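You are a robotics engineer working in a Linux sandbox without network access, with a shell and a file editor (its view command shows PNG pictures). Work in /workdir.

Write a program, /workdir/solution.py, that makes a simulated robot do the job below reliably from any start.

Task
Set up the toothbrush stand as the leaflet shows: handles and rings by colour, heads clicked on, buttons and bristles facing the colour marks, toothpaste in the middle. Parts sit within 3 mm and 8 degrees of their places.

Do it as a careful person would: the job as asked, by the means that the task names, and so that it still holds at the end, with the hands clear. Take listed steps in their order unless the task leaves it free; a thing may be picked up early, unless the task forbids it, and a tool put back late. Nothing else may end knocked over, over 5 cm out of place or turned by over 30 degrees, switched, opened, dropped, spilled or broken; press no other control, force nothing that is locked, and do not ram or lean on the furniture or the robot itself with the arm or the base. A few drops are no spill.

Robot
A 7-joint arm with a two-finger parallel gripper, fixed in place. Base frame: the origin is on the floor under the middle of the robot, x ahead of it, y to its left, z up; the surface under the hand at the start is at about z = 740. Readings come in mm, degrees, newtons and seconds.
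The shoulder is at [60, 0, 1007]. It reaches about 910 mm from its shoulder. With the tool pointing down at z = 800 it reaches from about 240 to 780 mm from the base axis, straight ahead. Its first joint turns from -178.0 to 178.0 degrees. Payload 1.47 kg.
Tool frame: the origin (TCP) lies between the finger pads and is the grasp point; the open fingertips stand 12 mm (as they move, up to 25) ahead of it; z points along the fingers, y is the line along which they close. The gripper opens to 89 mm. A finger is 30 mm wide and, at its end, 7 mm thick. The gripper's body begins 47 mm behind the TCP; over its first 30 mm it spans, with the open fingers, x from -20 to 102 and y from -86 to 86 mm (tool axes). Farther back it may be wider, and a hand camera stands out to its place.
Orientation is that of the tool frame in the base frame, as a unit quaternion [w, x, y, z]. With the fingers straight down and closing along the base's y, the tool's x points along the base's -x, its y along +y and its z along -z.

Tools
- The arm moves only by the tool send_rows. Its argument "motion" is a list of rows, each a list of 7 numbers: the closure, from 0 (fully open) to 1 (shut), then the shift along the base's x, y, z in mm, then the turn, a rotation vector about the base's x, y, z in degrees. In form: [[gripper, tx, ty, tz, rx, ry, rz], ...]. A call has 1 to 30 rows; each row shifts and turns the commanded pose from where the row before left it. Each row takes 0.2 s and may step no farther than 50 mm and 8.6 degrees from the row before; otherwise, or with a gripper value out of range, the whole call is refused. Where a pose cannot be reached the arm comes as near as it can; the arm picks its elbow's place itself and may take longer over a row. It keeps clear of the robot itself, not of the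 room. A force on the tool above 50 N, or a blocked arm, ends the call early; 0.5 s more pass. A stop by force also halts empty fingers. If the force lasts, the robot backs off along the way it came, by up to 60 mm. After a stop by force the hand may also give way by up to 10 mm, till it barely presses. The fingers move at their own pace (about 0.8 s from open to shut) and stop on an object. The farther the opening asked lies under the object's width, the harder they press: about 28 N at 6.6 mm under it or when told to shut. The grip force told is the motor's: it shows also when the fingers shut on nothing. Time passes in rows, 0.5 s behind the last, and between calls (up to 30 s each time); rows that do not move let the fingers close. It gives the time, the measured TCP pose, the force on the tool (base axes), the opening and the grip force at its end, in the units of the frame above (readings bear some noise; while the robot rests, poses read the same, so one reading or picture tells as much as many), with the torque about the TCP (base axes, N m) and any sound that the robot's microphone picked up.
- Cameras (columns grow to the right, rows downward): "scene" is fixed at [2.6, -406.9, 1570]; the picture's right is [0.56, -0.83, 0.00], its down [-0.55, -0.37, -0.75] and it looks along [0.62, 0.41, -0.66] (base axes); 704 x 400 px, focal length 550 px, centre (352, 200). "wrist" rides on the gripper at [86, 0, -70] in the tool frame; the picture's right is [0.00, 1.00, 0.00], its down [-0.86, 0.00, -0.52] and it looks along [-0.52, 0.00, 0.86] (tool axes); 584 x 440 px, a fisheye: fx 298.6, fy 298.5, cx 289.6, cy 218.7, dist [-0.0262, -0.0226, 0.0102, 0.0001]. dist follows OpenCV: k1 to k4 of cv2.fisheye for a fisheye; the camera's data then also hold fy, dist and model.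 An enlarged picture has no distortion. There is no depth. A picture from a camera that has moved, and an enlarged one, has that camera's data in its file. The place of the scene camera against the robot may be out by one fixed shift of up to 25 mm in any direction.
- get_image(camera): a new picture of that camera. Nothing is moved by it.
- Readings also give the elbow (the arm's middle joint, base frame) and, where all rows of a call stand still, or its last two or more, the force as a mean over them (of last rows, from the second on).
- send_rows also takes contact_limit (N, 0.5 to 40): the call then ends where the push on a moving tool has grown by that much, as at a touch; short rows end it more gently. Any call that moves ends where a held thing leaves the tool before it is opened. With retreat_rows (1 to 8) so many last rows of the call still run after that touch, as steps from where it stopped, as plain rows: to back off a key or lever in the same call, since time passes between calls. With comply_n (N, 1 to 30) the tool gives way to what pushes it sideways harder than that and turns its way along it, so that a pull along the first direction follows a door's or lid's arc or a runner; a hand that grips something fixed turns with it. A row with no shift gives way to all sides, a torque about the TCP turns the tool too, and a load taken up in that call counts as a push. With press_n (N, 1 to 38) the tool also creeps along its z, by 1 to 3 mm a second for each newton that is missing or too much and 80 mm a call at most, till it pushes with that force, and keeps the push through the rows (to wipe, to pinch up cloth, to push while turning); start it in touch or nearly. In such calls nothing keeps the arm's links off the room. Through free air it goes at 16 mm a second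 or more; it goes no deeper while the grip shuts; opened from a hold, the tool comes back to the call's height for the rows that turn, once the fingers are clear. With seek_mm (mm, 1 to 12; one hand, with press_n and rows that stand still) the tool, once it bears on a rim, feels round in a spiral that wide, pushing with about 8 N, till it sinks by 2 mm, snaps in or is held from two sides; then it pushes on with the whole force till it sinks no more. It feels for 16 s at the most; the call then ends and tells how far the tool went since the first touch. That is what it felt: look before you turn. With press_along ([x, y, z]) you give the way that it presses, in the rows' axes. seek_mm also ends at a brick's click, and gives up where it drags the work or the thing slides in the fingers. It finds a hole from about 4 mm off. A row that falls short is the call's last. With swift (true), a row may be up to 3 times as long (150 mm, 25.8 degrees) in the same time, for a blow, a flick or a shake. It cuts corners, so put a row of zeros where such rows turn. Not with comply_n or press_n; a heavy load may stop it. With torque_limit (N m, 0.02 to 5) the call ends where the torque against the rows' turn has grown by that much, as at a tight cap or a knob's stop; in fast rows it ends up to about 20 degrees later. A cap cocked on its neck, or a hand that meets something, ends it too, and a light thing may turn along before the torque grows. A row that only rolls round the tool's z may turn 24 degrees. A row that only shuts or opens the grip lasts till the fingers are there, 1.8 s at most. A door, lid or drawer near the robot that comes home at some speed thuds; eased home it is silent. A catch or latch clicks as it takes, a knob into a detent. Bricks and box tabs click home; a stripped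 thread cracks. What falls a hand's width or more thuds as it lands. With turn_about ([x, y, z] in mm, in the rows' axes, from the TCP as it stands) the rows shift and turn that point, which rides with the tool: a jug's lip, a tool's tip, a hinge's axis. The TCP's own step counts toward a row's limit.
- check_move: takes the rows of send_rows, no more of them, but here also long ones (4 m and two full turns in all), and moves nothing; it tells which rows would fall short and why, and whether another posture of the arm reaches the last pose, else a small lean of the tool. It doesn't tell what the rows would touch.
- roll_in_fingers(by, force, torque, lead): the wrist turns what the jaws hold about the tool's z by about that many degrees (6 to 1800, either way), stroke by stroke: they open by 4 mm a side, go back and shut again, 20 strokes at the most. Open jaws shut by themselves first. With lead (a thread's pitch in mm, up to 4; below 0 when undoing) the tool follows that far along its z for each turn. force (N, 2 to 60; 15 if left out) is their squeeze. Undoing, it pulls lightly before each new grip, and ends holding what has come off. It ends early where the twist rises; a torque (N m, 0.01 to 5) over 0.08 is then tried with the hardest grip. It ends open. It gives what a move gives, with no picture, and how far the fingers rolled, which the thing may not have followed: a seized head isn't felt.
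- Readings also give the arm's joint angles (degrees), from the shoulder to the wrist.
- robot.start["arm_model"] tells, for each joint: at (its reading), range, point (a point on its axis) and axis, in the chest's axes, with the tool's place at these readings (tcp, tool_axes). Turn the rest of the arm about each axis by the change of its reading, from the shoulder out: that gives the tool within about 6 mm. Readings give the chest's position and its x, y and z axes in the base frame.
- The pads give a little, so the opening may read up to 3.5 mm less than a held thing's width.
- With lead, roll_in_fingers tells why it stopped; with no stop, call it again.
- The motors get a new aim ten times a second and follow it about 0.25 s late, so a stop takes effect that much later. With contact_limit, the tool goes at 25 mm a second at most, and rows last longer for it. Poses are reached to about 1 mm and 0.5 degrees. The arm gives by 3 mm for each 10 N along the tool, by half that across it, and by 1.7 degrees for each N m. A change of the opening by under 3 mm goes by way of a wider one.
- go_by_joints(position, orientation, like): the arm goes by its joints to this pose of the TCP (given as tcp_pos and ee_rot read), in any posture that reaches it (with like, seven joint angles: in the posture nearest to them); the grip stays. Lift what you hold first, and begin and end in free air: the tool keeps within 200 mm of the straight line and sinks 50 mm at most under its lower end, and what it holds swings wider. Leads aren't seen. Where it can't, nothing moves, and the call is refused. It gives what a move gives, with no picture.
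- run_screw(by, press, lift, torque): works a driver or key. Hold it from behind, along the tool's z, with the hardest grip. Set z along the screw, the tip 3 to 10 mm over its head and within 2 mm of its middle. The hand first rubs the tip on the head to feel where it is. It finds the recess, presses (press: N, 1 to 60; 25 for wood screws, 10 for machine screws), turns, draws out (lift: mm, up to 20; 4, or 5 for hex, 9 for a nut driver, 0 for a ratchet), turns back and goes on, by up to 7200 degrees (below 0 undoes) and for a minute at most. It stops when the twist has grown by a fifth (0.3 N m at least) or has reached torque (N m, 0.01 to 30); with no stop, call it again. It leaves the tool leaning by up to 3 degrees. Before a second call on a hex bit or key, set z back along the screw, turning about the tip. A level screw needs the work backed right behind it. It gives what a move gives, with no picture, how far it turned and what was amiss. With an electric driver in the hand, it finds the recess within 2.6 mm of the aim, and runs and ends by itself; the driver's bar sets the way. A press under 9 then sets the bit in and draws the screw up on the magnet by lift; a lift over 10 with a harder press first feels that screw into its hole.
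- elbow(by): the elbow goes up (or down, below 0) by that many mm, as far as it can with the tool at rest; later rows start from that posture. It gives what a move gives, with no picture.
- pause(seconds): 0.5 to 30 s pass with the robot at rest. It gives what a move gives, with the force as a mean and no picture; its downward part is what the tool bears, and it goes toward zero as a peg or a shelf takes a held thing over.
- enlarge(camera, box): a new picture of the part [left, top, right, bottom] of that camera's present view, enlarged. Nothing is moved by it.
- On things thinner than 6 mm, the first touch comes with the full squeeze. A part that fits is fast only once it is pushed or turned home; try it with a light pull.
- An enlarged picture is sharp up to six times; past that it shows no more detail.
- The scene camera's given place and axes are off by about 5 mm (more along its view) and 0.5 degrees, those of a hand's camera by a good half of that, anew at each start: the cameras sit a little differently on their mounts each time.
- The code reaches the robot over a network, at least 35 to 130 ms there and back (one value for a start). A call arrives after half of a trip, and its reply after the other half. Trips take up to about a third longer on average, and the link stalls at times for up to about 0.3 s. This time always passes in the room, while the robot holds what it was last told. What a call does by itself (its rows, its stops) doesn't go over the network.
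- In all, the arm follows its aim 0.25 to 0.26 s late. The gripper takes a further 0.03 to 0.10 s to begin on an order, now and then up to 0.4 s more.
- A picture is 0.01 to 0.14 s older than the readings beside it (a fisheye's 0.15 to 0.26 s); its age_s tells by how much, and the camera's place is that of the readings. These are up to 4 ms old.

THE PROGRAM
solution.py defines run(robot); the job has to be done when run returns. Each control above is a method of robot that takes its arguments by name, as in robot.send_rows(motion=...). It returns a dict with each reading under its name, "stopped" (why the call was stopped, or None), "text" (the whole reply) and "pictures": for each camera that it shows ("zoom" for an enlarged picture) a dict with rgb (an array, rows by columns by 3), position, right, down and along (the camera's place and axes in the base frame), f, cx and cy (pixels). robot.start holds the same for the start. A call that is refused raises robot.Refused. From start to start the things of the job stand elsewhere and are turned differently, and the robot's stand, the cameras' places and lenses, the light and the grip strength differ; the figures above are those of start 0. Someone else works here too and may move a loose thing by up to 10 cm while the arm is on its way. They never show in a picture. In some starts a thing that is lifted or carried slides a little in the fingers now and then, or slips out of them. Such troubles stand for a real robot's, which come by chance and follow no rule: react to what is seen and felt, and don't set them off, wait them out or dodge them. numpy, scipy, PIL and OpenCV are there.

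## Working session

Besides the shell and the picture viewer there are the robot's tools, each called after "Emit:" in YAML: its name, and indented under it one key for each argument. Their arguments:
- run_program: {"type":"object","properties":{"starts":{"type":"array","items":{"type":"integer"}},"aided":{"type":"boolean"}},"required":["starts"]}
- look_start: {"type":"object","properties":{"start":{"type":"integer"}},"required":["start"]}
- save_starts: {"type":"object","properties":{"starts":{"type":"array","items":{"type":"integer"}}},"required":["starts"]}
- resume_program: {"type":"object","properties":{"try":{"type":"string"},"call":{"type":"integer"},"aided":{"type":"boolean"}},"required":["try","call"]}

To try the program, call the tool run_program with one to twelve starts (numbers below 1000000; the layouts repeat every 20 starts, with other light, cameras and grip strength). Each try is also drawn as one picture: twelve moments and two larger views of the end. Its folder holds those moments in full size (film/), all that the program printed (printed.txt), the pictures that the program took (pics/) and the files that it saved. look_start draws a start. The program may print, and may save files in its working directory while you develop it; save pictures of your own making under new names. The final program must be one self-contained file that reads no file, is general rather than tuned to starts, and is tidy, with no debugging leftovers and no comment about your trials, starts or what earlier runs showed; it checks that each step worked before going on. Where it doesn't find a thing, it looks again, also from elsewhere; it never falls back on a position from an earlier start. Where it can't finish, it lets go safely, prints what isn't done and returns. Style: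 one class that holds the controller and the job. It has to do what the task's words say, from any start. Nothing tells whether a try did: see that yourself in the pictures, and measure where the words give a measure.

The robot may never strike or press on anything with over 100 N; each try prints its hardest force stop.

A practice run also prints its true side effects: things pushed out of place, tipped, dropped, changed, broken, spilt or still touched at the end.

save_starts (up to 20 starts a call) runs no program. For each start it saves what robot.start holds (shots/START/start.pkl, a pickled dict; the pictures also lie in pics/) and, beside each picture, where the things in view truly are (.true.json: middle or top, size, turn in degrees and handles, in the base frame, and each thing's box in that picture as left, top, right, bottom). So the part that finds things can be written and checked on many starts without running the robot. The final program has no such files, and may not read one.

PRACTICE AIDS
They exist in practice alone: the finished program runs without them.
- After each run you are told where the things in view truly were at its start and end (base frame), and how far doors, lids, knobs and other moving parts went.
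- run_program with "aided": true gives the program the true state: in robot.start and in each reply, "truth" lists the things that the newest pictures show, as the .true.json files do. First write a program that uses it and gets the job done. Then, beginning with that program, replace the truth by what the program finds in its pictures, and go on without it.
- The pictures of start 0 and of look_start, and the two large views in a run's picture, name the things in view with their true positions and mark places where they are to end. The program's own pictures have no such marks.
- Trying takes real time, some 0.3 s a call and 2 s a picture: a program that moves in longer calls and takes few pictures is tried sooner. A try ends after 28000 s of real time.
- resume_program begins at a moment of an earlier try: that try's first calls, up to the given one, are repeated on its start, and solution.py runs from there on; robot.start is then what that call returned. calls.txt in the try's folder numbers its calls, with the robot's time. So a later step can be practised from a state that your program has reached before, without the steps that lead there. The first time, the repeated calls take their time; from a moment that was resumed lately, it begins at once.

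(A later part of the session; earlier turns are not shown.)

```bash
cd /workdir; cat src/a_shapes.py src/b_vision.py
```

```text
"""Sets up the toothbrush stand: handles, rings, heads, then the toothpaste.

Every thing is a known shape whose pose is found with the wrist camera: first by
a search over colours, then by fitting its outline to enlarged pictures. Grasps
and paths are chosen with a model of the arm and the hand. Lengths are in mm,
angles in degrees, and poses are 4 x 4 matrices in the base frame.
"""
from functools import lru_cache
from types import SimpleNamespace

import cv2
import numpy as np
from scipy.optimize import linear_sum_assignment
from scipy.spatial import ConvexHull
from scipy.spatial.transform import Rotation

# --------------------------------------------------------------------------- poses

UP = np.array([0.0, 0.0, 1.0])


def pose(position=(0, 0, 0), rotation=np.eye(3)):
    """One pose, or a stack of them."""
    position, rotation = np.asarray(position, float), np.asarray(rotation, float)
    result = np.zeros(np.broadcast_shapes(position.shape[:-1], rotation.shape[:-2]) + (4, 4))
    result[..., :3, :3], result[..., :3, 3], result[..., 3, 3] = rotation, position, 1
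    return result


def turn(vector):
    """The rotation matrix of a rotation vector, or of each in a list."""
    return Rotation.from_rotvec(np.asarray(vector, float), degrees=True).as_matrix()


def spin(angle):
    return turn(np.multiply.outer(angle, UP))


def turn_between(first, second):
    """The rotation vector that takes the first pose's axes to the second's."""
    change = second[..., :3, :3] @ np.swapaxes(first[..., :3, :3], -1, -2)
    return Rotation.from_matrix(change).as_rotvec(degrees=True)


def shifted(start, by):
    return pose(start[..., :3, 3] + by, start[..., :3, :3])


def between(first, second, fractions):
    """Poses on the straight line from the first to the second."""
    fractions = np.asarray(fractions, float)[:, None]
    return pose(first[:3, 3] + fractions * (second[:3, 3] - first[:3, 3]),
                turn(fractions * turn_between(first, second)) @ first[:3, :3])


def carried(frame, points):
    """Points given in a frame, or in each of a stack of frames, in base coordinates."""
    return points @ np.swapaxes(frame[..., :3, :3], -1, -2) + frame[..., None, :3, 3]


def length(vectors):
    return np.sqrt(np.sum(np.square(vectors), axis=-1))


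def unit(vectors):
    return vectors / (length(vectors)[..., None] + 1e-12)


def bearing(vectors):
    return np.degrees(np.arctan2(vectors[..., 1], vectors[..., 0]))


def wrapped(angle):
    return (angle + 180) % 360 - 180


def tilt_of(frame):
    return np.degrees(np.arccos(np.clip(frame[..., 2, 2], -1, 1)))


def leaning(azimuth, lean):
    """Tool axes with the fingers leaning from straight down toward an azimuth, camera on top."""
    return spin(azimuth) @ turn(np.multiply.outer(lean, [0, -1, 0])) @ np.diag([1.0, -1.0, -1.0])


# --------------------------------------------------------------------------- the kit
# A thing's origin is the middle of its foot, z is up, and its front (marks, button,
# bristles) is toward -y. It is drawn from convex pieces, and kept clear of as solids.

COLOURS = ("red", "teal", "purple", "orange")
SOCKETS = (-127.4, -65.7, 65.7, 127.4)
PEGS = (-69.0, -23.0, 23.0, 69.0)
STAND_TOP, SOCKET_FLOOR, SOCKET_RIM, RACK_TOP = 22.0, 22.0, 52.0, 10.0
SHOULDER, NECK_TOP, SHAFT_TOP = 140.0, 149.4, 167.4
BUTTON_Z, BRUSH_Z = 91.8, 64.7
LEAFLET_LEAN = 26.8


def circle(radius, z, corners=32, angles=None):
    angles = np.radians(np.arange(corners) * 360 / corners if angles is None else angles)
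    return np.c_[radius * np.cos(angles), radius * np.sin(angles), np.full(len(angles), z)]


def turned(*profile, corners=32):
    """The corners of a turned piece, from (z, radius) pairs."""
    return np.concatenate([circle(radius, z, corners) for z, radius in profile])


def block(xs, ys, zs):
    return np.array([(x, y, z) for x in xs for y in ys for z in zs], float)


def facing_front(points, x, z):
    """Lays a turned piece down so that it points to the front, with its axis at x and z."""
    return np.c_[points[:, 0] + x, -points[:, 2], points[:, 1] + z]


def piece(colour, corners, weight=1.0, sharp=True):
    """The weight is its say in the search; only sharp outlines are fitted."""
    return SimpleNamespace(colour=colour, corners=corners, weight=weight, sharp=sharp)


def column(colour, *profile, **options):
    return [piece(colour, turned(low, high), **options) for low, high in zip(profile, profile[1:])]


def handle_shape(colour):
    button = facing_front(turned((13.0, 5.5), (14.1, 4.8), (14.8, 2.9), (15.1, 0.5), corners=24), 0, 0)
    pieces = [piece("pale", turned((0, 12), (1.5, 13.5), (35, 13.5)), 0.3, False)]
    pieces += column(colour, (35, 13.5), (50, 13.5), (65, 13.5), (80, 13.5), (100, 13.5), (125, 12.5))
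    pieces += [piece("white", button * [1, 1, 1.55] + [0, 0, BUTTON_Z], 2),
               piece("white", turned((125, 12.45), (139, 10.8), (SHOULDER, 9.8))),
               piece("white", turned((SHOULDER, 5.5), (148.4, 5.5), (NECK_TOP, 4.5))),
               piece("steel", turned((NECK_TOP, 2), (166, 2), (SHAFT_TOP, 1.1)), 0, False)]
    return pieces, [(0, 0, 13.5, 0, 125), (0, 0, 12, 125, SHOULDER), (0, 0, 5.5, SHOULDER, NECK_TOP),
                    (0, 0, 2.5, NECK_TOP, SHAFT_TOP)], []


def ring_shape(colour):
    section = ((0, 7.2), (0, 9.4), (0.6, 10), (8.4, 10), (9, 9.4), (9, 7.2), (8.3, 6.5), (0.7, 6.5))
    pieces = [piece(colour, np.concatenate([circle(r, z, angles=start + np.array([0, 7.5, 15]))
                                            for z, r in section]))
              for start in range(0, 360, 15)]
    return pieces, [(0, 0, 10, 0, 9)], []


def head_shape(_):
    pieces = [piece("white", turned((0, 6.7), (0.5, 7.2), (10, 7.2)))]
    pieces += column("white", (10, 7.2), (25, 5.4), (40, 3.6), (58, 3.15))
    pieces += [piece("white", facing_front(turned((-3.5, 5.7), (-2.4, 6.75), (3.4, 6.75)), 0, BRUSH_Z)),
               piece("tufts", facing_front(turned((3.4, 4.4), (10.8, 4.4)), 0, BRUSH_Z), 0, False)]
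    tuft = turned((3.4, 1.1), (10.8, 1.1), corners=6)
    for number, (x, z, _) in enumerate(circle(5.3, 0, 12)):
        colour, weight = ("bristle", 3) if number % 2 else ("tufts", 0)
        pieces.append(piece(colour, facing_front(tuft, x, BRUSH_Z + z), weight, weight > 0))
    return pieces, [(0, 0, 7.2, 0, 22), (0, 0, 5.5, 22, 40), (0, 0, 3.6, 40, 58), (0, -3.5, 9, 57.5, 72)], []


def paste_shape(_):
    pieces = [piece("pale", turned((0, 16.5), (1.5, 18), (31, 18)), 0.3, False)]
    pieces += column("green", (31, 18.05), (46, 18.05), weight=2)
    pieces += column("white", (46, 18), (68, 18), (90, 18), (112, 18))
    pieces += [piece("green", turned((112, 17.5), (128, 17.5), (138, 14.6), (140, 13), (142, 6)), 2)]
    return pieces, [(0, 0, 18, 0, 142)], []


MARKS = np.array([block((x - 14, x + 14), (-39, -26), (STAND_TOP + 0.4, STAND_TOP + 0.6)) for x in SOCKETS])


def stand_shape(mark_colours):
    base = ((-160, 160), (-45, 45), (0, STAND_TOP))
    sockets = [(x, 0, 18.5, STAND_TOP, SOCKET_RIM) for x in SOCKETS] + [(0, 0, 23, STAND_TOP, 46)]
    pieces = [piece("dark", block((x, x + 40), *base[1:]), 1, False) for x in range(-160, 160, 40)]
    pieces += [piece("dark", turned((low, r), (high, r)) + [x, y, 0], 0.3, False) for x, y, r, low, high in sockets]
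    pieces += [piece(colour, corners, 12) for corners, colour in zip(MARKS, mark_colours)]
    return pieces, sockets, [(np.eye(3), base)]


def rack_shape(_):
    base = ((-90, 90), (-25, 25), (0, RACK_TOP))
    pieces = [piece("blue", block((x, x + 30), *base[1:])) for x in range(-90, 90, 30)]
    return pieces, [(x, 0, 2, RACK_TOP, 22) for x in PEGS], [(np.eye(3), base)]


def leaflet_shape(_):
    """The strip of bare table in front of it belongs to its look."""
    lean = turn([-LEAFLET_LEAN, 0, 0])
    pieces = [piece("paper", block((x, x + 70), (0, 3), (z, z + 59.4)) @ lean.T, 1, False)
              for x in range(-210, 210, 70) for z in np.arange(5) * 59.4]
    pieces += [piece("wood", block((x, x + 70), (-12, -2), (0, 0.1)), 15, False) for x in range(-210, 210, 70)]
    return pieces, [], [(lean, ((-230, 230), (-6, 60), (0, 300))), (np.eye(3), ((-230, 230), (-6, 193), (0, 5)))]


SHAPES = dict(handle=handle_shape, ring=ring_shape, head=head_shape, paste=paste_shape,
              stand=stand_shape, rack=rack_shape, leaflet=leaflet_shape)
# The diameter where a part is gripped and on which it lies, and its height.
WIDTH = dict(handle=27.0, ring=20.0, head=14.4, paste=36.0)
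HEIGHT = dict(handle=SHAFT_TOP, ring=9.0, head=72.0, paste=142.0)
FRONTED = ("handle", "head")


def surface_probes(pieces, count=260):
    """Points spread over the outside of the pieces, with their normals and colours."""
    random = np.random.default_rng(0)
    hulls = [ConvexHull(part.corners) for part in pieces]
    total = sum(hull.area * part.weight for part, hull in zip(pieces, hulls))
    points, normals, colours = [], [], []
    for part, hull in zip(pieces, hulls):
        faces = part.corners[hull.simplices]
        areas = length(np.cross(faces[:, 1] - faces[:, 0], faces[:, 2] - faces[:, 0]))
        draws = int(8 * count * hull.area * part.weight / total)
        chosen = random.choice(len(faces), draws, p=areas / areas.sum())
        spots = np.einsum("nk,nkd->nd", random.dirichlet(np.ones(3), draws), faces[chosen])
        outward = hull.equations[chosen, :3]
        bare = np.ones(draws, bool)
        for other in hulls:
            bare &= ((spots + 0.1 * outward) @ other.equations[:, :3].T + other.equations[:, 3]).max(axis=1) > 0
        points += list(spots[bare])
        normals += list(outward[bare])
        colours += [part.colour] * int(bare.sum())
    kept = random.permutation(len(points))[:count]
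    return np.array(points)[kept], np.array(normals)[kept], np.array(colours)[kept]


@lru_cache(maxsize=None)
def shape_of(kind, colour=None):
    """Cylinders are (x, y, radius, low, high); boxes are (axes, ranges along them)."""
    pieces, cylinders, boxes = SHAPES[kind](colour)
    points, normals, colours = surface_probes(pieces)
    corners = np.concatenate([part.corners for part in pieces])
    middle = (corners.min(axis=0) + corners.max(axis=0)) / 2
    skin = [circle(radius, z, 6) + [x, y, 0] for x, y, radius, low, high in cylinders
            for z in np.linspace(low, high, int((high - low) / 14) + 2)]
    return SimpleNamespace(pieces=pieces, cylinders=cylinders, boxes=boxes, corners=corners, middle=middle,
                           reach=length(corners - middle).max() + 60 * (kind == "leaflet"),
                           skin=np.concatenate(skin or [corners]), points=points, normals=normals, colours=colours)


def new_thing(kind, colour=None):
    """A thing sits at a seat in its host's frame, or on the table. A lost thing's pose is only a guess."""
    name = f"{colour} {kind}" if colour in COLOURS else kind
    return SimpleNamespace(kind=kind, colour=colour, name=name, shape=shape_of(kind, colour),
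                           pose=None, host=None, seat=None, lost=True, faced=False, stops=0)


def rests_on(thing, base):
    return thing.host is not None and (thing.host is base or rests_on(thing.host, base))


def middle_of(thing):
    return carried(thing.pose, thing.shape.middle[None])[0]


def distance_to(thing, points):
    """Distances from points to a thing's cylinders, and to its boxes."""
    local = (points - thing.pose[:3, 3]) @ thing.pose[:3, :3]
    round_parts, flat_parts = np.full((2,) + points.shape[:-1], np.inf)
    for x, y, radius, low, high in thing.shape.cylinders:
        across = np.hypot(local[..., 0] - x, local[..., 1] - y) - radius
        along = np.maximum(low - local[..., 2], local[..., 2] - high)
        gap = np.hypot(np.maximum(across, 0), np.maximum(along, 0)) + np.minimum(np.maximum(across, along), 0)
        round_parts = np.minimum(round_parts, gap)
    for axes, ranges in thing.shape.boxes:
        low, high = np.transpose(ranges)
        outside = np.maximum(low - local @ axes, local @ axes - high)
        flat_parts = np.minimum(flat_parts, length(np.maximum(outside, 0)) + np.minimum(outside.max(axis=-1), 0))
    return round_parts, flat_parts


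# --------------------------------------------------------------------------- the hand and the arm

FULL_OPENING = 89.0
FINGER_HALF_WIDTH = 15.0
WRIST_BACK = 247.0
LEAST_BEND = 38.0
CAMERA_PLACE = np.array([86.0, 0.0, -70.0])
CAMERA_AXES = np.array([[0, 1, 0], [-0.856, 0, -0.517], [-0.517, 0, 0.856]])


def finger_joints(opening):
    """The linkage of one finger as (y, z) in the tool frame: tip, inner joint, outer joint, knuckle."""
    swing = np.arcsin((opening / 2 - 9) / 55)
    outer = np.array([opening / 2 + 26, 55 * np.cos(swing) - 91])
    knuckle = np.array([35 + 51 * np.sin(swing + 0.43), 51 * np.cos(swing + 0.43) - 91])
    return outer + [-26, 61], outer + [-15, 15], outer, knuckle


def hand_pieces(opening):
    """The hand as the wrist camera sees it."""
    tip, inner, outer, knuckle = finger_joints(opening)
    finger = [block((-16, 16), tip[0] + np.array([0.5, 7.5]), tip[1] + np.array([-40, 0])),
              block((-9, 9), tip[0] + np.array([7.5, 14.5]), tip[1] + np.array([-45, -8]))]
    for first, second, half_width in ((inner, outer, 9), (outer, knuckle, 7), (inner, (20, -76), 14)):
        finger.append(np.concatenate([circle(7.5, x, 8)[:, [2, 0, 1]] + [0, *joint]
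                                      for x in (-half_width, half_width) for joint in (first, second)]))
    body = [block((-21, 25), (y, y + 26), (-60, -46)) for y in range(-52, 52, 26)]
    return [corners * [1, side, 1] for corners in finger for side in (1, -1)] + body


def hand_balls(opening):
    """The hand as rows of (x, y, z, radius), and how many of them, at the front, are finger plates."""
    tip, inner, outer, knuckle = finger_joints(opening)
    plate = [(x, tip[0] + y, tip[1] - z, 0) for x in (-15, -5, 5, 15) for y in (0, 7.5) for z in (0, 13, 26, 40)]
    links = [(x, tip[0] + 10.5, tip[1] - z, 4) for x in (-5, 5) for z in (12, 22, 32, 42)]
    for first, second, xs in ((inner, outer, (-2, 2)), (outer, knuckle, (0,)), (knuckle, (35, -91), (0,)),
                              (inner, (20, -76), (-7, 7))):
        links += [(x, y, z, 7.5) for x in xs for y, z in np.linspace(first, second, 5)]
    fingers = [(x, side * y, z, r) for x, y, z, r in plate + links for side in (1, -1)]
    body = [(x, y, -57, 10) for x in (-14, 0, 14) for y in np.linspace(-41, 41, 7)]
    body += [(0, y * (51 - r), z, r) for z, r in ((-73, 28), (-90, 31), (-110, 34), (-135, 38)) for y in (-1, 0, 1)]
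    body += [(0, 0, -165, 42), (0, -45, -166, 14), (0, 45, -166, 14)]
    body += [(-46, y, z, 13) for y in (-8, 8) for z in (-90, -101, -112)]
    body += [(91, 0, -83, 22)] + [(x, 0, z, 9) for x, z in np.linspace((42, -118), (74, -97), 4)]
    return np.array(fingers + body, float), 2 * len(plate)


def arm_chain(start):
    model, chest = start["arm_model"], pose(start["chest position"], np.transpose(start["chest axes"]))
< truncated lines 319-463 >
...  focal = [picture["f"], picture.get("fy", picture["f"])]
    return local[..., :2] * scale[..., None] * focal + [picture["cx"] - 0.5, picture["cy"] - 0.5]


def rays(view, pixels):
    picture = view.picture
    flat = (pixels - [picture["cx"] - 0.5, picture["cy"] - 0.5]) / picture["f"]
    if "dist" in picture:
        angles = np.linspace(0, 1.4, 200)
        flat = unit(flat) * np.tan(np.interp(length(flat), bent(angles, picture["dist"]), angles))[:, None]
    return unit(np.c_[flat, np.ones(len(flat))] @ view.axes)


def draw(view, things, hand=True):
    """Paints the hand and the things, far to near.

    Returns a picture of piece numbers (-1 where there is none) and, for each number,
    the thing (None for the hand), its piece, and the outline as pixels and as points.
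    """
    height, width = view.tones.shape[:2]
    items = [(None, piece("hand", corners), view.tool) for corners in hand_pieces(view.opening) if hand]
    items += [(thing, part, thing.pose) for thing in things for part in thing.shape.pieces]
    drawn = []
    for thing, part, frame in items:
        points = carried(frame, part.corners)
        if ((points - view.origin) @ view.axes[2]).min() < 8:
            continue
        pixels = project(view, points)
        if (pixels.max(axis=0) < 0).any() or (pixels.min(axis=0) > (width, height)).any():
            continue
        hull = cv2.convexHull(pixels.astype(np.float32), returnPoints=False)[:, 0]
        underlay = thing is not None and thing.shape.boxes and part.corners[:, 2].max() <= STAND_TOP + 1
        depth = 1e5 - part.corners[:, 2].max() if underlay else length(points.mean(axis=0) - view.origin)
        drawn.append((depth, thing, part, pixels[hull], points[hull]))
    drawn = [entry[1:] for entry in sorted(drawn, key=lambda entry: -entry[0])]
    numbers = np.full((height, width), -1, np.int16)
    for number, (_, _, pixels, _) in enumerate(drawn):
        cv2.fillConvexPoly(numbers, np.round(pixels * 16).astype(np.int32), number, shift=4)
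    return numbers, drawn


def open_ground(view, thing, drawing, anywhere=False, through=("dark", "blue")):
    """Where in a view a thing could show: not where the drawing has the hand or other things, but for some colours."""
    numbers, drawn = drawing
    reach = np.inf if anywhere else length(middle_of(thing) - view.origin) + 10
    hides = [owner is not thing and length(points.mean(axis=0) - view.origin) < reach and part.colour not in through
             for owner, part, _, points in drawn]
    covered = np.array(hides + [False])[numbers] | (view.picture["rgb"].max(axis=-1) < 12)
    ground = cv2.dilate(covered.astype(np.uint8), np.ones((3, 3))) == 0
    ground[[0, -1]], ground[:, [0, -1]] = False, False
    return ground


def sampled(image, pixels):
    """An image's values at the nearest pixels, or at its border."""
    columns = np.clip(pixels[..., 0] + 0.5, 0, image.shape[1] - 1).astype(int)
    return image[np.clip(pixels[..., 1] + 0.5, 0, image.shape[0] - 1).astype(int), columns]


def wood_round(spots, radius, views, things=()):
    """How much of a level circle round each spot shows as bare wood in some view, or lies by one of the things."""
    points = spots[:, None] + circle(radius, 0, 12)
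    wood = [sampled(np.pad(colour_map(view, "wood"), 1), project(view, points) + 1) for view in views]
    return np.max(wood + [np.minimum(*distance_to(thing, points)) < 8 for thing in things], axis=0).mean(axis=1)


def agreement(shape, poses, views, grounds):
    """For each pose: how well the views' colours agree with the shape (up to 1), and in how many views' worth.

    The shape's colours should show within its outline, and should not go on just outside it.
    """
    all_points = carried(poses, shape.points)
    all_normals = shape.normals @ np.swapaxes(poses[:, :3, :3], 1, 2)
    total, seen = np.zeros((2, len(poses)))
    for view, ground in zip(views, grounds):
        framed = sampled(ground, project(view, all_points[:, ::10])).any(axis=1)
        points, normals = all_points[framed], all_normals[framed]
        distance = length(view.origin - points)
        facing = np.sum(normals * (view.origin - points), axis=-1) / distance
        inside, rim = np.where(facing > 0.25, facing, 0), np.abs(facing) <= 0.25
        pixels = project(view, points + normals * (rim * (1.5 + 2 * distance / view.picture["f"]))[..., None])
        like, wood, shown = np.zeros(facing.shape), sampled(colour_map(view, "wood"), pixels), sampled(ground, pixels)
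        for colour in set(shape.colours):
            like[:, shape.colours == colour] = sampled(colour_map(view, colour), pixels[:, shape.colours == colour])
        inside = inside * shown / (inside.sum(axis=1, keepdims=True) + 5)
        spill = np.sum(like * rim * shown, axis=1, keepdims=True) / (np.sum(rim * shown, axis=1, keepdims=True) + 3)
        votes = like * (shape.colours != "wood") - (1 - like) * (0.4 + 0.6 * wood) - 0.8 * spill
        total[framed] += np.sum(inside * votes, axis=1)
        seen[framed] += inside.sum(axis=1)
    return total / (seen + 0.2), seen


def climb(shape, poses, views, grounds, jitter, random, frame=np.eye(3)):
    """Improves candidate poses by ever smaller random changes; returns the best and its agreement.

    The jitter is along and about the frame's axes, and lastly about the thing's own axis.
    """
    for step in range(9):
        scores, seen = agreement(shape, poses, views, grounds)
        best = poses[np.argsort(-scores * np.sqrt(seen + 0.1))[:max(4, 40 >> step)]]
        parents = best[np.arange(200) % len(best)]
        noise = random.normal(size=(200, 7)) * jitter * 0.72 ** step * random.uniform(0.2, 1.2, (200, 1))
        rotations = turn(noise[:, 3:6] @ frame.T) @ parents[:, :3, :3] @ spin(noise[:, 6])
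        middles = carried(parents, shape.middle[None])[:, 0] + noise[:, :3] @ frame.T
        poses = np.concatenate([best, pose(middles - rotations @ shape.middle, rotations)])
    return best[0], agreement(shape, best[:1], views, grounds)[0][0]


def face_front(thing, views, grounds):
    """Spins a handle or a head till its button or bristles lie where they show; returns how well they do."""
    colour = "white" if thing.kind == "handle" else "bristle"
    start, scores = thing.pose, []
    angles = np.arange(0, 360, 10.0)
    for angle in angles:
        thing.pose, score = start @ pose(rotation=spin(angle)), 0.0
        for view, ground in zip(views, grounds):
            numbers, drawn = draw(view, [thing], hand=False)
            front = np.array([part.colour == colour and part.weight > 1 for _, part, _, _ in drawn] + [False])
            pixel_area = (length(middle_of(thing) - view.origin) / view.picture["f"]) ** 2
            score += np.sum(colour_map(view, colour)[front[numbers] & ground] - 0.3) * pixel_area
        scores.append(score)
    thing.pose = start @ pose(rotation=spin(angles[np.argmax(scores)]))
    return max(scores)


def seed_poses(shape, colour, attitudes, views, grounds, random):
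    """Turns each attitude at random, and slides it till one of its points of a colour meets a pixel of it."""
    origins, directions = [], []
    for view, ground in zip(views, grounds):
        mask = ((colour_map(view, colour) > 0.6) & ground).astype(np.uint8)
        _, blobs, stats, _ = cv2.connectedComponentsWithStats(mask)
        area = stats[blobs[rows, columns], cv2.CC_STAT_AREA]
        kept = (area >= 5) & (random.random(len(area)) < 30 / area ** 0.7)
        directions.append(rays(view, np.c_[columns, rows][kept]))
        origins.append(np.tile(view.origin, (kept.sum(), 1)))
    origins, directions = np.concatenate(origins), np.concatenate(directions)
    downward = np.flatnonzero(directions[:, 2] < -0.25)
    if not len(downward):
        return attitudes[:0]
    chosen = random.choice(downward, len(attitudes))
    poses = pose(rotation=spin(random.uniform(0, 360, len(attitudes)))) @ attitudes
    sights = directions[chosen]
    own = np.flatnonzero(shape.colours == colour)[None].repeat(len(poses), axis=0)
    facing = np.einsum("npd,nd->np", shape.normals[own], np.einsum("nij,ni->nj", poses[:, :3, :3], -sights))
    probes = own[np.arange(len(poses)), np.argmax(facing * random.random(facing.shape), axis=1)]
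    spots = np.einsum("nij,nj->ni", poses[:, :3, :3], shape.points[probes]) + poses[:, :3, 3]
    hits = origins[chosen] + sights * ((spots[:, 2] - origins[chosen, 2]) / sights[:, 2])[:, None]
    return shifted(poses, hits - spots)


def outline(view, thing, others):
    """Points on the visible colour edges of a thing, their outward normals in the picture, and their colours."""
    numbers, drawn = draw(view, others + [thing])
    height, width = numbers.shape
    colours = np.array([part.colour for _, part, _, _ in drawn] + ["none"])
    own = np.array([owner is thing for owner, *_ in drawn] + [False])
    step = max(2.5, view.picture["f"] / length(middle_of(thing) - view.origin))
    found = [(np.zeros((0, 3)), np.zeros((0, 2)), colours[:0])]
    for number, (owner, part, pixels, points) in enumerate(drawn):
        if owner is not thing or not part.sharp:
            continue
        sides = np.roll(pixels, -1, axis=0) - pixels
        ends = np.cumsum(length(sides))
        along = np.arange(step / 2, ends[-1], step)
        side = np.searchsorted(ends, along)
        share = 1 - ((ends[side] - along) / length(sides)[side])[:, None]
        spots = points[side] + share * (np.roll(points, -1, axis=0) - points)[side]
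        normals = unit(sides[side]) @ [[0, -1], [1, 0]]
        near = np.round(project(view, spots)[:, None] + normals[:, None] * [[-2], [2], [3.5]]).astype(int)
        framed = ((near > 2) & (near < (width - 3, height - 3))).all(axis=(1, 2))
        shown = numbers[np.clip(near[..., 1], 0, height - 1), np.clip(near[..., 0], 0, width - 1)]
        alike = colours[shown] == part.colour
        kept = framed & own[shown[:, 0]] & alike[:, 0] & ~alike[:, 1:].any(axis=1) & (shown[:, 1] < number)
        found.append((spots[kept], normals[kept], colours[np.full(kept.sum(), number)]))
    return [np.concatenate(column_) for column_ in zip(*found)]


def edge_strengths(view, pixels, normals, colours, reach):
    """Along each normal: the offsets at which the given colour seems to end, and how clearly it does."""
    offsets = np.arange(-reach - 3, reach + 4)
    lines = pixels[:, None] + normals[:, None] * offsets[:, None]
    tones = 0
    for across in (-1, 0, 1):
        spots = (lines + across * normals[:, None, ::-1] * [1, -1]).astype(np.float32)
        tones = tones + cv2.remap(view.tones, spots, None, cv2.INTER_LINEAR, borderMode=cv2.BORDER_REPLICATE) / 3
    like = np.zeros(tones.shape[:2])
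    for colour in set(colours):
        like[colours == colour] = likeness("pale" if colour == "white" else colour, tones[colours == colour])
    rgb = np.exp(tones[..., 2:] + np.stack([tones[..., 0], 0 * like, tones[..., 1]], axis=-1)
                 - np.maximum(0, tones[..., :2].max(axis=-1, keepdims=True)))
    slope = length(rgb[:, 2:] - rgb[:, :-2])
    before, here, after = slope[:, 1:-3], slope[:, 2:-2], slope[:, 3:-1]
    change = length((tones[:, 5:-1] - tones[:, 1:-5]) * [1.5, 1.5, 1])
    ending = np.where((colours == "white")[:, None], 1, 1 - 0.9 * like[:, 6:])
    strengths = ((here > before) & (here >= after)) * np.clip(change / 0.2 - 0.25, 0, 1) * like[:, :-6] * ending
    peaks = np.clip(0.5 * (before - after) / np.minimum(before - 2 * here + after, -1e-9), -0.5, 0.5)
    return offsets[3:-3] + peaks, strengths


def edge_terms(view, thing, others, frame, pivot, search):
    """A view's edge candidates in mm, and how each edge moves with the unknowns.

    These are the thing's pose, the camera's mount, and small errors in the shape's size and stoutness.
    """
    points, normals, colours = outline(view, thing, others)
    if len(points) < 8:
        return None
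    pixels = project(view, points)
    slopes = np.stack([np.sum((project(view, points + 0.01 * axis) - pixels) * normals, axis=1) / 0.01
                       for axis in np.eye(3)], axis=1)
    scale = length(slopes)
    offsets, strengths = edge_strengths(view, pixels, normals, colours, int(np.clip(search * scale.mean(), 3, 45)))
    slopes /= scale[:, None]
    local, local_slopes = (points - view.origin) @ view.axes.T, slopes @ view.axes.T
    jacobian = np.c_[slopes @ frame, np.radians(np.cross(points - pivot, slopes)) @ frame,
                     -local_slopes, np.radians(np.cross(local, local_slopes)),
                     np.sum(slopes * (points - middle_of(thing)), axis=1) / thing.shape.reach, np.ones(len(points))]
    return SimpleNamespace(offsets=offsets / scale[:, None], strengths=strengths, jacobian=jacobian,
                           noise=0.1 + 0.25 / scale.mean())


def fit(thing, views, others, freedom, frame=np.eye(3), pivot=None, search=4.0, mount=None):
    """Moves a thing till its outline lies on the edges in the views.

    The freedom tells how far it may be off along and about the frame's axes through the pivot.
    A given mount error is refined along with it. Returns the share of the outline that met an edge.
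    """
    start = thing.pose
    pivot = middle_of(thing) if pivot is None else pivot
    stiffness = 1 / np.square(np.r_[freedom, [1e-5] * 6 if mount is None else [4, 4, 4, 0.5, 0.5, 0.5], 0.25, 0.12])
    state = np.r_[np.zeros(6), np.zeros(6) if mount is None else mount, 0, 0]
    share = 0.0
    for widths in ((0.6, 0.45, 0.3, 0.2), (0.25, 0.15, 0.1, 0), (0.1, 0, 0), (0, 0)):
        terms = [edge_terms(view, thing, others, frame, pivot + frame @ state[:3], search * (0.4 + 1.5 * widths[0]))
                 for view in views]
        terms = [term for term in terms if term]
        if not terms:
            break
        change = np.zeros(len(state))
        for width in np.repeat(widths, 2):
            normal, pull, met = np.diag(stiffness), -stiffness * (state + change), []
            for term in terms:
                misses = term.offsets - (term.jacobian @ change)[:, None]
                weights = term.strengths * np.exp(-0.5 * (misses / max(width * search, 2 * term.noise)) ** 2)
                met.append(weights.max(axis=1))
                weights /= (weights.sum(axis=1, keepdims=True) + 0.15) * term.noise ** 2 * 24
                normal += term.jacobian.T @ (term.jacobian * weights.sum(axis=1)[:, None])
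                pull += term.jacobian.T @ (weights * misses).sum(axis=1)
            change += np.linalg.solve(normal, pull)
            share = np.concatenate(met).mean()
        state[:12] += change[:12]
        rotation = turn(frame @ state[3:6])
        thing.pose = pose(pivot + frame @ state[:3] - rotation @ pivot, rotation) @ start
        if mount is not None:
            mount[:] = state[6:12]
            for view in views:
                aim_view(view, mount)
    return share
```

```bash
cd /workdir; sed -n 1,470p src/d_job.py
```

```text
# --------------------------------------------------------------------------- the job

TABLE_HEIGHT = 740.0
SHOULDER_SPOT = np.array([60.0, 0.0, 0.0])
# Wide views of the table: azimuth, radius and height over the table of the tool, and its lean.
SURVEYS = (((32, 540, 320, 45), (0, 540, 320, 45), (-32, 540, 320, 45),
            (-36, 410, 320, 22), (0, 410, 320, 22), (36, 410, 320, 22)),
           ((48, 620, 270, 30), (16, 660, 270, 30), (-16, 660, 270, 30), (-48, 620, 270, 30),
            (-55, 420, 270, 15), (-18, 420, 270, 15), (18, 420, 270, 15), (55, 420, 270, 15)))
# Views of the stand: how far round it from straight ahead, how slanted, and from how far.
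STAND_VIEWS = ((0, 10, 300), (-80, 40, 300), (-60, 2, 240), (0, 40, 380), (60, 2, 240), (80, 40, 300))
TELLTALE = dict(leaflet="paper", rack="blue", paste="green", head="white")
FIXED = 1e-4
STEPS = ("handle", "ring", "head", "paste")


def new_place(kind, colour, part, host, seat, after=None):
    """Where a part belongs: at a seat in its host's frame, after the part of another place."""
    return SimpleNamespace(kind=kind, colour=colour, part=part, host=host, seat=seat, after=after, done=False, tries=0)


class StandJob:
    """The controller and the job. A step that goes wrong raises RuntimeError and is tried anew."""

    def __init__(self, robot):
        self.robot, self.chain = robot, arm_chain(robot.start)
        self.random = np.random.default_rng(0)
        self.table, self.mount, self.neutral = TABLE_HEIGHT, np.zeros(6), None
        self.leaflet, self.stand, self.rack = new_thing("leaflet"), new_thing("stand", ("mark",) * 4), new_thing("rack")
        self.handles = {colour: new_thing("handle", colour) for colour in COLOURS}
        self.rings = {colour: new_thing("ring", colour) for colour in COLOURS}
        self.heads, self.paste = [new_thing("head") for _ in PEGS], new_thing("paste")
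        self.things = [self.leaflet, self.stand, *self.handles.values(), self.paste, self.rack,
                       *self.heads, *self.rings.values()]
        self.places, self.overview = [], []
        self.held, self.hold, self.grasped, self.least_opening = None, None, None, 0.0
        self.opening, self.snaps = FULL_OPENING, 0
        self.note(robot.start)
        self.aim = self.tool

    # ----------------------------------------------------------------------- moving

    def note(self, reply):
        self.reading = reply
        self.snaps += "snap" in reply.get("text", "")
        self.tool = pose(reply["tcp_pos"], Rotation.from_quat(np.roll(reply["ee_rot"], -1)).as_matrix())
        if self.held:
            self.put(self.held, self.tool @ self.hold)

    def send(self, path, **options):
        """Sends one pose a row. Returns why the tool was stopped, if it was."""
        path = np.array([self.aim, *path])
        rows = np.c_[np.full(len(path) - 1, 1 - self.opening / FULL_OPENING),
                     np.diff(path[:, :3, 3], axis=0), turn_between(path[:-1], path[1:])]
        for first in range(0, len(rows), 30):
            self.note(self.robot.send_rows(motion=rows[first:first + 30].tolist(), **options))
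            if self.reading["stopped"]:
                break
        self.aim = self.tool if self.reading["stopped"] else path[-1]
        return self.reading["stopped"]

    def follow(self, path, rests=0, **options):
        """Goes along a path and rests for some rows. Returns whether a touch stopped the tool."""
        stopped = self.send([*path] + [path[-1]] * rests, **options)
        short = length(self.tool[:3, 3] - self.aim[:3, 3]) > 7 or length(turn_between(self.tool, self.aim)) > 3
        if short:
            self.send([*straight(self.aim, self.tool, 10)] + [self.tool] * 2)
            self.aim = self.tool
        if self.held and (self.reading["opening"] < self.least_opening or "left the tool" in (stopped or "")):
            self.check_hold()
        if short and "contact_limit" not in options:
            raise RuntimeError("the arm fell short of its aim")
        return bool(stopped or short)

    def check_hold(self):
        """Notes a part that has slipped out of the fingers, or down till they hold it by its thin end."""
        self.note(self.robot.pause(seconds=2))
        part, self.aim = self.held, self.tool
        if self.reading["opening"] < 1.5:
            self.held, part.lost, part.host = None, True, None
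            raise RuntimeError(f"the {part.name} slipped out of the fingers")
        if self.reading["opening"] < self.least_opening:
            self.hold, self.least_opening = shifted(self.hold, -45 * self.hold[:3, 2]), 1.5
            raise RuntimeError(f"the {part.name} slid down in the fingers")

    def slide(self, target, step=10.0, **options):
        joints, reached = inverse(self.chain, target[None])
        if not reached[0] and joints[0, 3] < LEAST_BEND + 1:
            raise RuntimeError("the arm can't reach so far")
        return self.follow(straight(self.aim, target, step), **options)

    def settle(self, target, tolerance=0.5):
        """Trims the aim till the measured pose is the target."""
        for _ in range(6):
            miss = target[:3, 3] - self.tool[:3, 3]
            if length(miss * [1, 1, 0.7]) < tolerance or length(self.reading["force"]) > 4:
                break
            trim = between(self.tool, target, [0.5])[0] @ np.linalg.inv(self.tool)
            self.slide(trim @ self.aim, rests=1)
        self.aim = target

    def open_to(self, opening):
        if opening != self.opening:
            self.opening = opening
            self.follow([self.aim])

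    def known(self, *but):
        return [thing for thing in self.things if not thing.lost and all(thing is not other for other in but)]

    def gaps_along(self, path, joints, headroom=0.0):
        """At each pose, the least gap from the arm, the hand and its load to the things and the table."""
        load = [thing for thing in self.known() if thing is self.held or rests_on(thing, self.held)]
        things, floor = self.known(*load), self.table + headroom
        gaps = np.minimum(hand_gaps(path, self.reading["opening"], things, floor),
                          gaps_of(*arm_balls(self.chain, joints), things, floor))
        for thing in load:
            skins = carried(path @ np.linalg.inv(self.tool) @ thing.pose, thing.shape.skin)
            gaps = np.minimum(gaps, gaps_of(skins, 0, things, floor))
        return gaps

    def route(self, target):
        """A low and clear way to a pose: straight up or back, across by the joints, and straight in."""
        ends = np.array([self.aim, target])
        far = length(ends[1, :2, 3] - ends[0, :2, 3]) > 100
        lowest = np.maximum(ends[:, 2, 3], self.table + 215 * (far and not self.held))
        rises, level = np.array([0, 30, 60, 100, 150, 210, 270])[:, None], np.array([1, 1, 0])
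        heights = np.concatenate([lowest.max() + rises * [1, 1], lowest + rises][:1 + (np.ptp(lowest) > 40)])
        behind, inward = -unit(ends[:, :3, 2] * level), unit((SHOULDER_SPOT - ends[:, :3, 3]) * level)
        asides = np.array([0 * inward, 50 * inward, 110 * behind, 130 * inward])
        corners = np.repeat(shifted(ends, asides)[None], len(heights), axis=0)
        corners[..., 2, 3] = heights[:, None]
        postures, reached = inverse(self.chain, np.concatenate([ends, corners.reshape(-1, 4, 4)]))
        tolls = np.where(reached & (postures[:, 5] > 8), 10 * np.maximum(0, np.abs(postures[:, 3] - 100) - 42), np.inf)
        tolls = tolls[2:].reshape(corners.shape[:3]) + 0.4 * length(asides)
        prices = (heights - lowest).mean(axis=1)[:, None, None] + tolls[:, :, None, 0] + tolls[:, None, :, 1]
        vias, best = postures[2:].reshape(corners.shape[:3] + (7,)), (np.inf, None)
        for rise, out, back in zip(*np.unravel_index(np.argsort(prices, axis=None), prices.shape)):
            if prices[rise, out, back] >= best[0]:
                break
            first, second = vias[rise, out, 0], vias[rise, back, 1]
            cruise = np.linspace(first, second, int(np.abs(second - first).max()) + 2)
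            across = forward(self.chain, cruise)[0]
            up, down = straight(self.aim, across[0], 8), straight(across[-1], target, 8)
            path = np.concatenate([[self.aim], up, across[1:], down])
            joints = np.concatenate([np.linspace(postures[0], first, len(up) + 1), cruise[1:],
                                     np.linspace(second, postures[1], len(down))])
            gaps = self.gaps_along(path, joints)
            steps = np.r_[0, length(np.diff(path[:, :3, 3], axis=0)) + length(turn_between(path[:-1], path[1:]))]
            cost = prices[rise, out, back] + np.sum(steps * np.maximum(0, TRAVEL_GAP - gaps) ** 2) / 40
            if cost < best[0] and gaps.min() > min(LEAST_GAP, gaps[0] - 1, gaps[-1] - 1):
                best = cost, path, gaps, joints
        if best[1] is None:
            raise RuntimeError("there is no clear way")
        return best[1:]

    def travel(self, target):
        """Turning makes the elbow sink, so it is put up again after each stretch."""
        path, gaps, joints = self.route(target)
        turned_by = np.r_[0, np.cumsum(length(np.diff(joints[:, ::2], axis=0)))]
        cuts = np.searchsorted(turned_by, np.linspace(0, turned_by[-1], int(turned_by[-1] / 65) + 2)[1:-1])
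        cuts = np.unique(cuts[cuts < len(path) - 1])
        for first, end in zip([0, *cuts], [*(cuts + 1), len(path)]):
            if self.follow(paced(path[first:end], gaps[first:end]), rests=2 * (end == len(path))):
                raise RuntimeError("the arm was stopped on its way")
            if self.drift() > 18:
                self.note(self.robot.elbow(by=300))

    def drift(self):
        """How far the joints have wandered from the posture that the plans count on."""
        return np.abs(inverse(self.chain, self.aim[None])[0][0] - self.reading["joint angles"]).max()

    def take_posture(self, target):
        """Goes up into free air, and on by the joints into the elbow-up posture at a pose."""
        above = shifted(self.aim, UP * max(0, self.table + 360 - self.aim[2, 3]))
        outward = (drawn_back(above, WRIST_BACK)[:3, 3] - SHOULDER_SPOT) * [1, 1, 0]
        if length(outward) > 540:
            self.travel(shifted(above, unit(outward) * (480 - length(outward))))
        else:
            self.slide(above, step=25)
        orientation = np.roll(Rotation.from_matrix(target[:3, :3]).as_quat(), 1)
        self.note(self.robot.go_by_joints(position=target[:3, 3].tolist(), orientation=orientation.tolist(),
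                                          like=inverse(self.chain, target[None])[0][0].tolist()))
        self.aim = target
        self.follow([target], rests=1)

    # ----------------------------------------------------------------------- looking

    def view_of(self, picture):
        view = new_view(picture, self.neutral, self.tool, self.reading["opening"])
        aim_view(view, self.mount)
        return view

    def wide_picture(self):
        return self.robot.get_image(camera="wrist")["pictures"]["wrist"]

    def enlarged(self, middle, half):
        """An enlarged picture of a square of sights, given as their slopes against the camera's axis."""
        lens, steps = self.robot.start["pictures"]["wrist"], np.linspace(-half, half, 9)
        sights = np.stack(np.meshgrid(middle[0] + steps, middle[1] + steps, [1.0]), axis=-1)[:, :, 0]
        pixels = project(SimpleNamespace(picture=lens, origin=np.zeros(3), axes=np.eye(3)), sights)
        box = [pixels[:, 0, 0].max(), pixels[0, :, 1].max(), pixels[:, -1, 0].min(), pixels[-1, :, 1].min()]
        box = np.clip(box, 0, lens["rgb"].shape[1::-1] * 2).tolist()
        return self.view_of(self.robot.enlarge(camera="wrist", box=box)["pictures"]["zoom"])

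    def broad_views(self):
        return [self.enlarged((across, -0.3), 0.5) for across in (-0.44, 0.44)]

    def close_view(self, points, margin=14.0):
        """An enlarged picture that takes in the points."""
        local = (carried(np.linalg.inv(self.tool), points) - CAMERA_PLACE) @ CAMERA_AXES.T
        slopes = np.clip(local[:, :2] / np.maximum(local[:, 2:], 30), -0.85, 0.85)
        half = np.clip(np.ptp(slopes, axis=0).max() / 2 + margin / max(local[:, 2].min(), 60), 0.16, 0.9)
        return self.enlarged((slopes.min(axis=0) + slopes.max(axis=0)) / 2, half)

    def viewpoint(self, thing, azimuth, slant, distance=290.0):
        """A clear, reachable pose above all loose things, from which the camera looks nearly as asked, or None."""
        grid = np.array([(a, s, d) for a in np.arange(0, 360, 15) for s in (2, 14, 27, 40)
                         for d in distance * np.array([0.8, 1, 1.25])])
        sights, rotations = leaning(grid[:, 0], grid[:, 1])[:, :, 2], leaning(grid[:, 0], grid[:, 1] + 15)
        cameras = middle_of(thing) - sights * grid[:, 2:]
        tools = pose(cameras - rotations @ CAMERA_PLACE, rotations)
        joints, reached = inverse(self.chain, tools)
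        cost = strain_of(joints, reached) + 6 * length(sights - leaning(azimuth, slant)[:, 2])
        cost += np.abs(grid[:, 2] - distance) / 90 + length(turn_between(tools, self.aim)) / 200
        cost += 0.12 * np.maximum(0, slant - 13 - grid[:, 1]) * (thing.kind == "handle")
        good = np.flatnonzero(np.isfinite(cost))
        cost[good] += crowding_of(self.gaps_along(tools[good], joints[good], 150), 40, 20)
        blockers = [other for other in self.known(thing, self.held) if other.kind != "ring" and other is not thing.host
                    and other.host is not thing and thing is not self.stand]
        for share in (0.15, 0.5, 0.9):
            spot = carried(thing.pose, UP[None] * share * HEIGHT.get(thing.kind, 20))
            lines = spot + unit(cameras[good] - spot)[:, None] * np.arange(20, 220, 8)[:, None]
            cost[good] += 1.2 * (gaps_of(lines, 6, blockers, -np.inf) < 0)
        return tools[np.argmin(cost)] if np.isfinite(cost.min()) else None

    def look_at(self, thing, aside=0.0):
        """Goes to where a thing shows well, its front most of all, and takes an enlarged picture."""
        azimuth, slant = bearing(middle_of(thing) - SHOULDER_SPOT), 14
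        if thing.kind in ("handle", "head", "paste") and not lying(thing):
            slant = 40
            if thing.kind != "paste" and not thing.lost and thing.faced:
                azimuth = bearing(thing.pose[:3, 1])
        elif thing.host or self.fallen(thing):
            slant = 40 if thing.host else 27
        target = self.viewpoint(thing, azimuth + aside, slant)
        if target is None:
            return None
        self.travel(target)
        points = carried(thing.pose, thing.shape.corners)
        if thing.host and thing.host.kind == "handle":
            points = np.r_[points, carried(thing.host.pose, circle(13.5, 85, 8))]
        return self.close_view(points, margin=14 + 16 * thing.lost)

    def put(self, thing, new_pose):
        """Gives a thing a new pose, and takes along what sits on it."""
        for guest in self.known():
            if guest.host is thing:
                self.put(guest, new_pose @ np.linalg.inv(thing.pose) @ guest.pose)
        thing.pose = new_pose

    def propped(self, thing):
        """Whether a part has come to rest on something other than the table or a seat."""
        if thing.kind not in WIDTH or thing.host:
            return False
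        return middle_of(thing)[2] - self.table > (WIDTH if lying(thing) else HEIGHT)[thing.kind] / 2 + 4

    def fallen(self, thing):
        return not thing.host and (lying(thing) or self.propped(thing))

    def resting(self, thing):
        """A thing's pose, put right by what it rests on."""
        position, side, axis = thing.pose[:3, 3], thing.pose[:3, 1], thing.pose[:3, 2]
        if thing is self.held or self.propped(thing):
            return thing.pose
        if thing.host:
            return pose((thing.host.pose @ pose(thing.seat))[:3, 3], axis_frame(thing.host.pose[:3, 2], side))
        if lying(thing):
            return pose([*position[:2], self.table + WIDTH[thing.kind] / 2], axis_frame(unit(axis * [1, 1, 0]), side))
        return pose([*position[:2], self.table], axis_frame(UP, side))

    def leeway(self, thing):
        """How far a thing may be off as it rests: along and about the axes of a frame, through a pivot."""
        turning = 8 if thing.kind not in ("ring", "paste") else FIXED
        if thing is self.held and thing.kind == "handle":
            turning = 2
        frame, pivot = np.eye(3), thing.pose[:3, 3]
        if thing is self.held:
            frame, pivot = axis_frame(thing.pose[:3, 2], self.tool[:3, 1]), carried(self.tool, 12 * UP[None])[0]
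            freedom = (1, 0.5, 1, 0.5, 0.5, FIXED) if thing.kind == "ring" else (1, 0.5, 2, 0.5, 3, turning)
        elif self.propped(thing):
            frame, pivot, freedom = thing.pose[:3, :3], middle_of(thing), (3, 3, 3, 6, 6, turning * 2)
        elif lying(thing):
            frame, pivot = axis_frame(thing.pose[:3, 2], np.cross(UP, thing.pose[:3, 2])), middle_of(thing)
            freedom = 0.5, 4, 4, 8, 1.5, turning * 2
        elif thing.host is None:
            freedom = 4, 4, 0.1, FIXED, FIXED, turning
        elif thing.host.kind == "handle":
            freedom = (0.7, 0.7, 1.5, 0.5, 0.5, FIXED) if thing.kind == "ring" else (0.3, 0.3, 0.5, 0.5, 0.5, turning)
        else:
            freedom = 1.5, 1.5, 0.3, 0.3, 0.3, turning
        return np.array(freedom, float), frame, pivot

    def measure(self, thing, views, roam=0.0, respin=True):
        """Fits a thing to views, after a search round its pose if it may roam.

        Returns the share of its outline that was seen, or 0 if it isn't there.
        """
        before, others = thing.pose, self.known(thing)
        others = [other for other in others if other.host is not thing or thing.kind == "handle"]
        thing.pose = self.resting(thing)
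        grounds = [open_ground(view, thing, draw(view, others)) for view in views]
        if roam and thing.host is None:
            freedom, frame, _ = self.leeway(thing)
            jitter = np.r_[freedom[:5], 0 if thing.kind in WIDTH else 0.5] * roam
            thing.pose, _ = climb(thing.shape, thing.pose[None], views, grounds, np.r_[jitter, 0], self.random, frame)
            thing.pose = self.resting(thing)
        if roam and respin and thing.kind in FRONTED:
            freedom, frame, pivot = self.leeway(thing)
            if thing.kind == "handle":
                fit(thing, views, others, np.r_[freedom[:5], FIXED], frame, pivot)
            thing.faced = face_front(thing, views, grounds) > dict(handle=20, head=8)[thing.kind]
        freedom, frame, pivot = self.leeway(thing)
        freedom[5] = freedom[5] if respin else min(freedom[5], 1.0)
        share = fit(thing, views, others, freedom, frame, pivot)
        score = agreement(thing.shape, thing.pose[None], views, grounds)[0][0]
        found, thing.pose = thing.pose, before
        there = (share > 0.25 or score > 0.45) and (score > 0.2 or not thing.lost)
        if not (share > 0.5 if thing.lost and thing.kind == "head" else there):
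            return 0.0
        self.put(thing, found)
        return share + 0.01

    def attitudes(self, thing, propped):
        """Ways in which a thing may rest, as stacks of poses, each with the jitter for a search."""
        if propped:
            rotations = Rotation.random(8000, self.random).as_matrix()
            heights = self.table + self.random.uniform(WIDTH[thing.kind] / 2 + 4, 30 + HEIGHT[thing.kind] / 3, 8000)
            return [(pose(np.outer(heights, UP) - rotations @ thing.shape.middle, rotations), [4, 4, 4, 9, 9, 9, 25])]
        stray = 4.5 + thing.shape.reach / 14
        standing = pose(UP * self.table)[None].repeat(2000, axis=0), [stray, stray, 0, 0, 0, 10, 0]
        if thing.kind not in WIDTH or thing.pose is None:
            return [standing]
        level = turn([90 - 1.5 * (thing.kind == "head"), 0, 0]) @ spin(self.random.uniform(0, 360, 3000))
        return [standing, (pose(UP * (self.table + WIDTH[thing.kind] / 2), level), [6, 6, 0, 0, 0, 12, 30])]

    def plausible(self, thing, poses, views, others, propped):
        """Which poses are within reach and clear of the others, and on the table or, if propped, on one of them."""
        middles, size = carried(poses, thing.shape.middle[None]), length(np.ptp(thing.shape.corners, axis=0)[:2])
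        radius = length(middles[:, 0, :2] - SHOULDER_SPOT[:2])
        kept = (radius > 230) & (radius < 930 + size / 2) & (gaps_of(middles, 3, others, -np.inf) > 0)
        if not propped and thing.kind == "head":
            neighbours = [other for other in others if other is not self.leaflet]
            return kept & (wood_round(middles[:, 0] * [1, 1, 0] + UP * self.table, 48, views, neighbours) > 0.78)
        if not propped:
            return kept & (wood_round(poses[:, :3, 3], 40 + size / 4, views) > 0.25)
        skins, supports = carried(poses, thing.shape.skin), [each for each in others if each.kind in ("stand", "rack")]
        return kept & (gaps_of(skins, 0, supports, -np.inf) < 6) & (gaps_of(skins, 0, others, self.table) > -6)

    def search(self, thing, views, banned=(), propped=False):
        """The best pose for a thing anywhere on the table, or propped on the stand or the rack, and its agreement."""
        others = [other for other in self.known(thing) if not rests_on(other, thing)]
        grounds = [open_ground(view, thing, draw(view, others), True, ("dark", "blue") * propped) for view in views]
        colour = thing.colour[0] if thing is self.stand else TELLTALE.get(thing.kind, thing.colour)
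        best = None, -1.0
        for poses, jitter in self.attitudes(thing, propped):
            poses = seed_poses(thing.shape, colour, poses, views, grounds, self.random)
            kept = self.plausible(thing, poses, views, others, propped)
            for spot in banned:
                kept &= length(carried(poses, thing.shape.middle[None])[:, 0] - spot) > 20
            if kept.any():
                guess, score = climb(thing.shape, poses[kept], views, grounds, np.array(jitter), self.random)
                if score > best[1] and self.plausible(thing, guess[None], views, others, propped)[0]:
                    best = guess, score
        return best

    def survey(self, stations):
        self.overview = []
        for azimuth, radius, height, lean in stations:
            target = pose(spin(azimuth) @ [radius, 0, self.table + height] + SHOULDER_SPOT, leaning(azimuth, lean))
            if self.neutral is None:
                self.take_posture(target)
                self.neutral = neutral_of(self.wide_picture()["rgb"])
            else:
                self.travel(target)
            self.overview += self.broad_views()
        return self.overview

    def guesses(self, thing):
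        """Poses at which a lost thing is worth a close look, from ever wider searches."""
        banned = []
        for stations in (None, *SURVEYS):
            views = self.survey(stations) if stations else self.broad_views()
            for _ in range(4 if stations else 1):
                guess, score = self.search(thing, views, banned)
                if stations and score < 0.6 and thing.kind in WIDTH:
                    other, other_score = self.search(thing, views, banned, propped=True)
                    guess, score = (other, other_score) if other_score > score + 0.1 else (guess, score)
                if score < (0.12 if stations else 0.35):
                    break
                banned.append(carried(guess, thing.shape.middle[None])[0])
                yield righted(guess) if thing.kind == "ring" else guess

    def examine(self, thing, roam):
        """Looks at a thing from close by, from more sides if need be. Tells whether it is where it was thought."""
        if thing is self.stand:
            return self.calibrate(roam)
        views = []
        for aside in (0, 70, -70, 140):
            views.append(self.look_at(thing, aside))
            if views[-1] is None:
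                return False
            if thing.host and thing.host.kind == "handle":
                self.measure(thing.host, views, respin=False)
            share = self.measure(thing, views, roam)
            if self.fallen(thing) and share < 0.65:
                share = self.reconsider(thing, views, share)
            if not share:
                return False
            if len(views) > 1 and share > 0.6 if self.fallen(thing) else thing.faced or thing.kind not in FRONTED:
                break
        thing.lost = self.fallen(thing) and share < 0.45
        return not thing.lost

    def reconsider(self, part, views, share):
        """A fallen part that fits the views badly may be propped up otherwise. Returns the better share."""
        best = share, part.pose, part.faced
        guesses = [self.search(part, views, propped=True)[0]]
        if part.kind != "ring":
            guesses += [pitched(part, angle, swing) for swing in (180, 0) for angle in (0, 15, -15) if angle or swing]
        for guess in guesses:
            if guess is not None and best[0] < 0.75:
                self.put(part, righted(guess) if part.kind == "ring" else guess)
                other = self.measure(part, views, roam=1) and self.measure(part, views)
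                if other > max(best[0], 0.3):
                    best = other, part.pose, part.faced
        self.put(part, best[1])
        part.faced = best[2]
        return best[0]

    def dropped_into_seat(self, part):
        """Looks whether a part sits in a vacant seat close to where it is guessed to be."""
        seats = [(place.host, LOOSE_SEAT if part.kind == "head" else place.seat)
                 for place in self.places if place.kind == part.kind]
        seats += [(self.rack, [x, 0, RACK_TOP]) for x in PEGS if part.kind == "head"]
        guess = part.pose
        for host, seat in seats:
            spot = (host.pose @ pose(seat))[:3, 3]
            taken = any(other.kind == part.kind and length(other.pose[:3, 3] - spot) < 9 for other in self.known(part))
            if not host.lost and not taken and length(spot[:2] - guess[:2, 3]) < 15:
                part.host, part.seat = host, seat
                part.pose = self.resting(part)
                if self.examine(part, roam=1):
                    return True
                part.host, part.pose = None, guess
        return False

    def locate(self, thing):
        """Measures a thing where it should be; failing that, wherever it can be found."""
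        if not thing.lost and self.examine(thing, roam=0 if thing.host and thing.faced else 1):
            return
        if thing.host:
            self.locate(thing.host)
            if self.examine(thing, roam=1) or clicked(thing):
                return
        elif thing.lost and thing.pose is not None and self.dropped_into_seat(thing):
            return
        thing.lost, thing.host, thing.faced = True, None, False
        for guess in self.guesses(thing):
            if thing is self.rack and thing.pose is not None and guess[:3, 0] @ thing.pose[:3, 0] < 0:
                guess = guess @ pose(rotation=spin(180.0))
```

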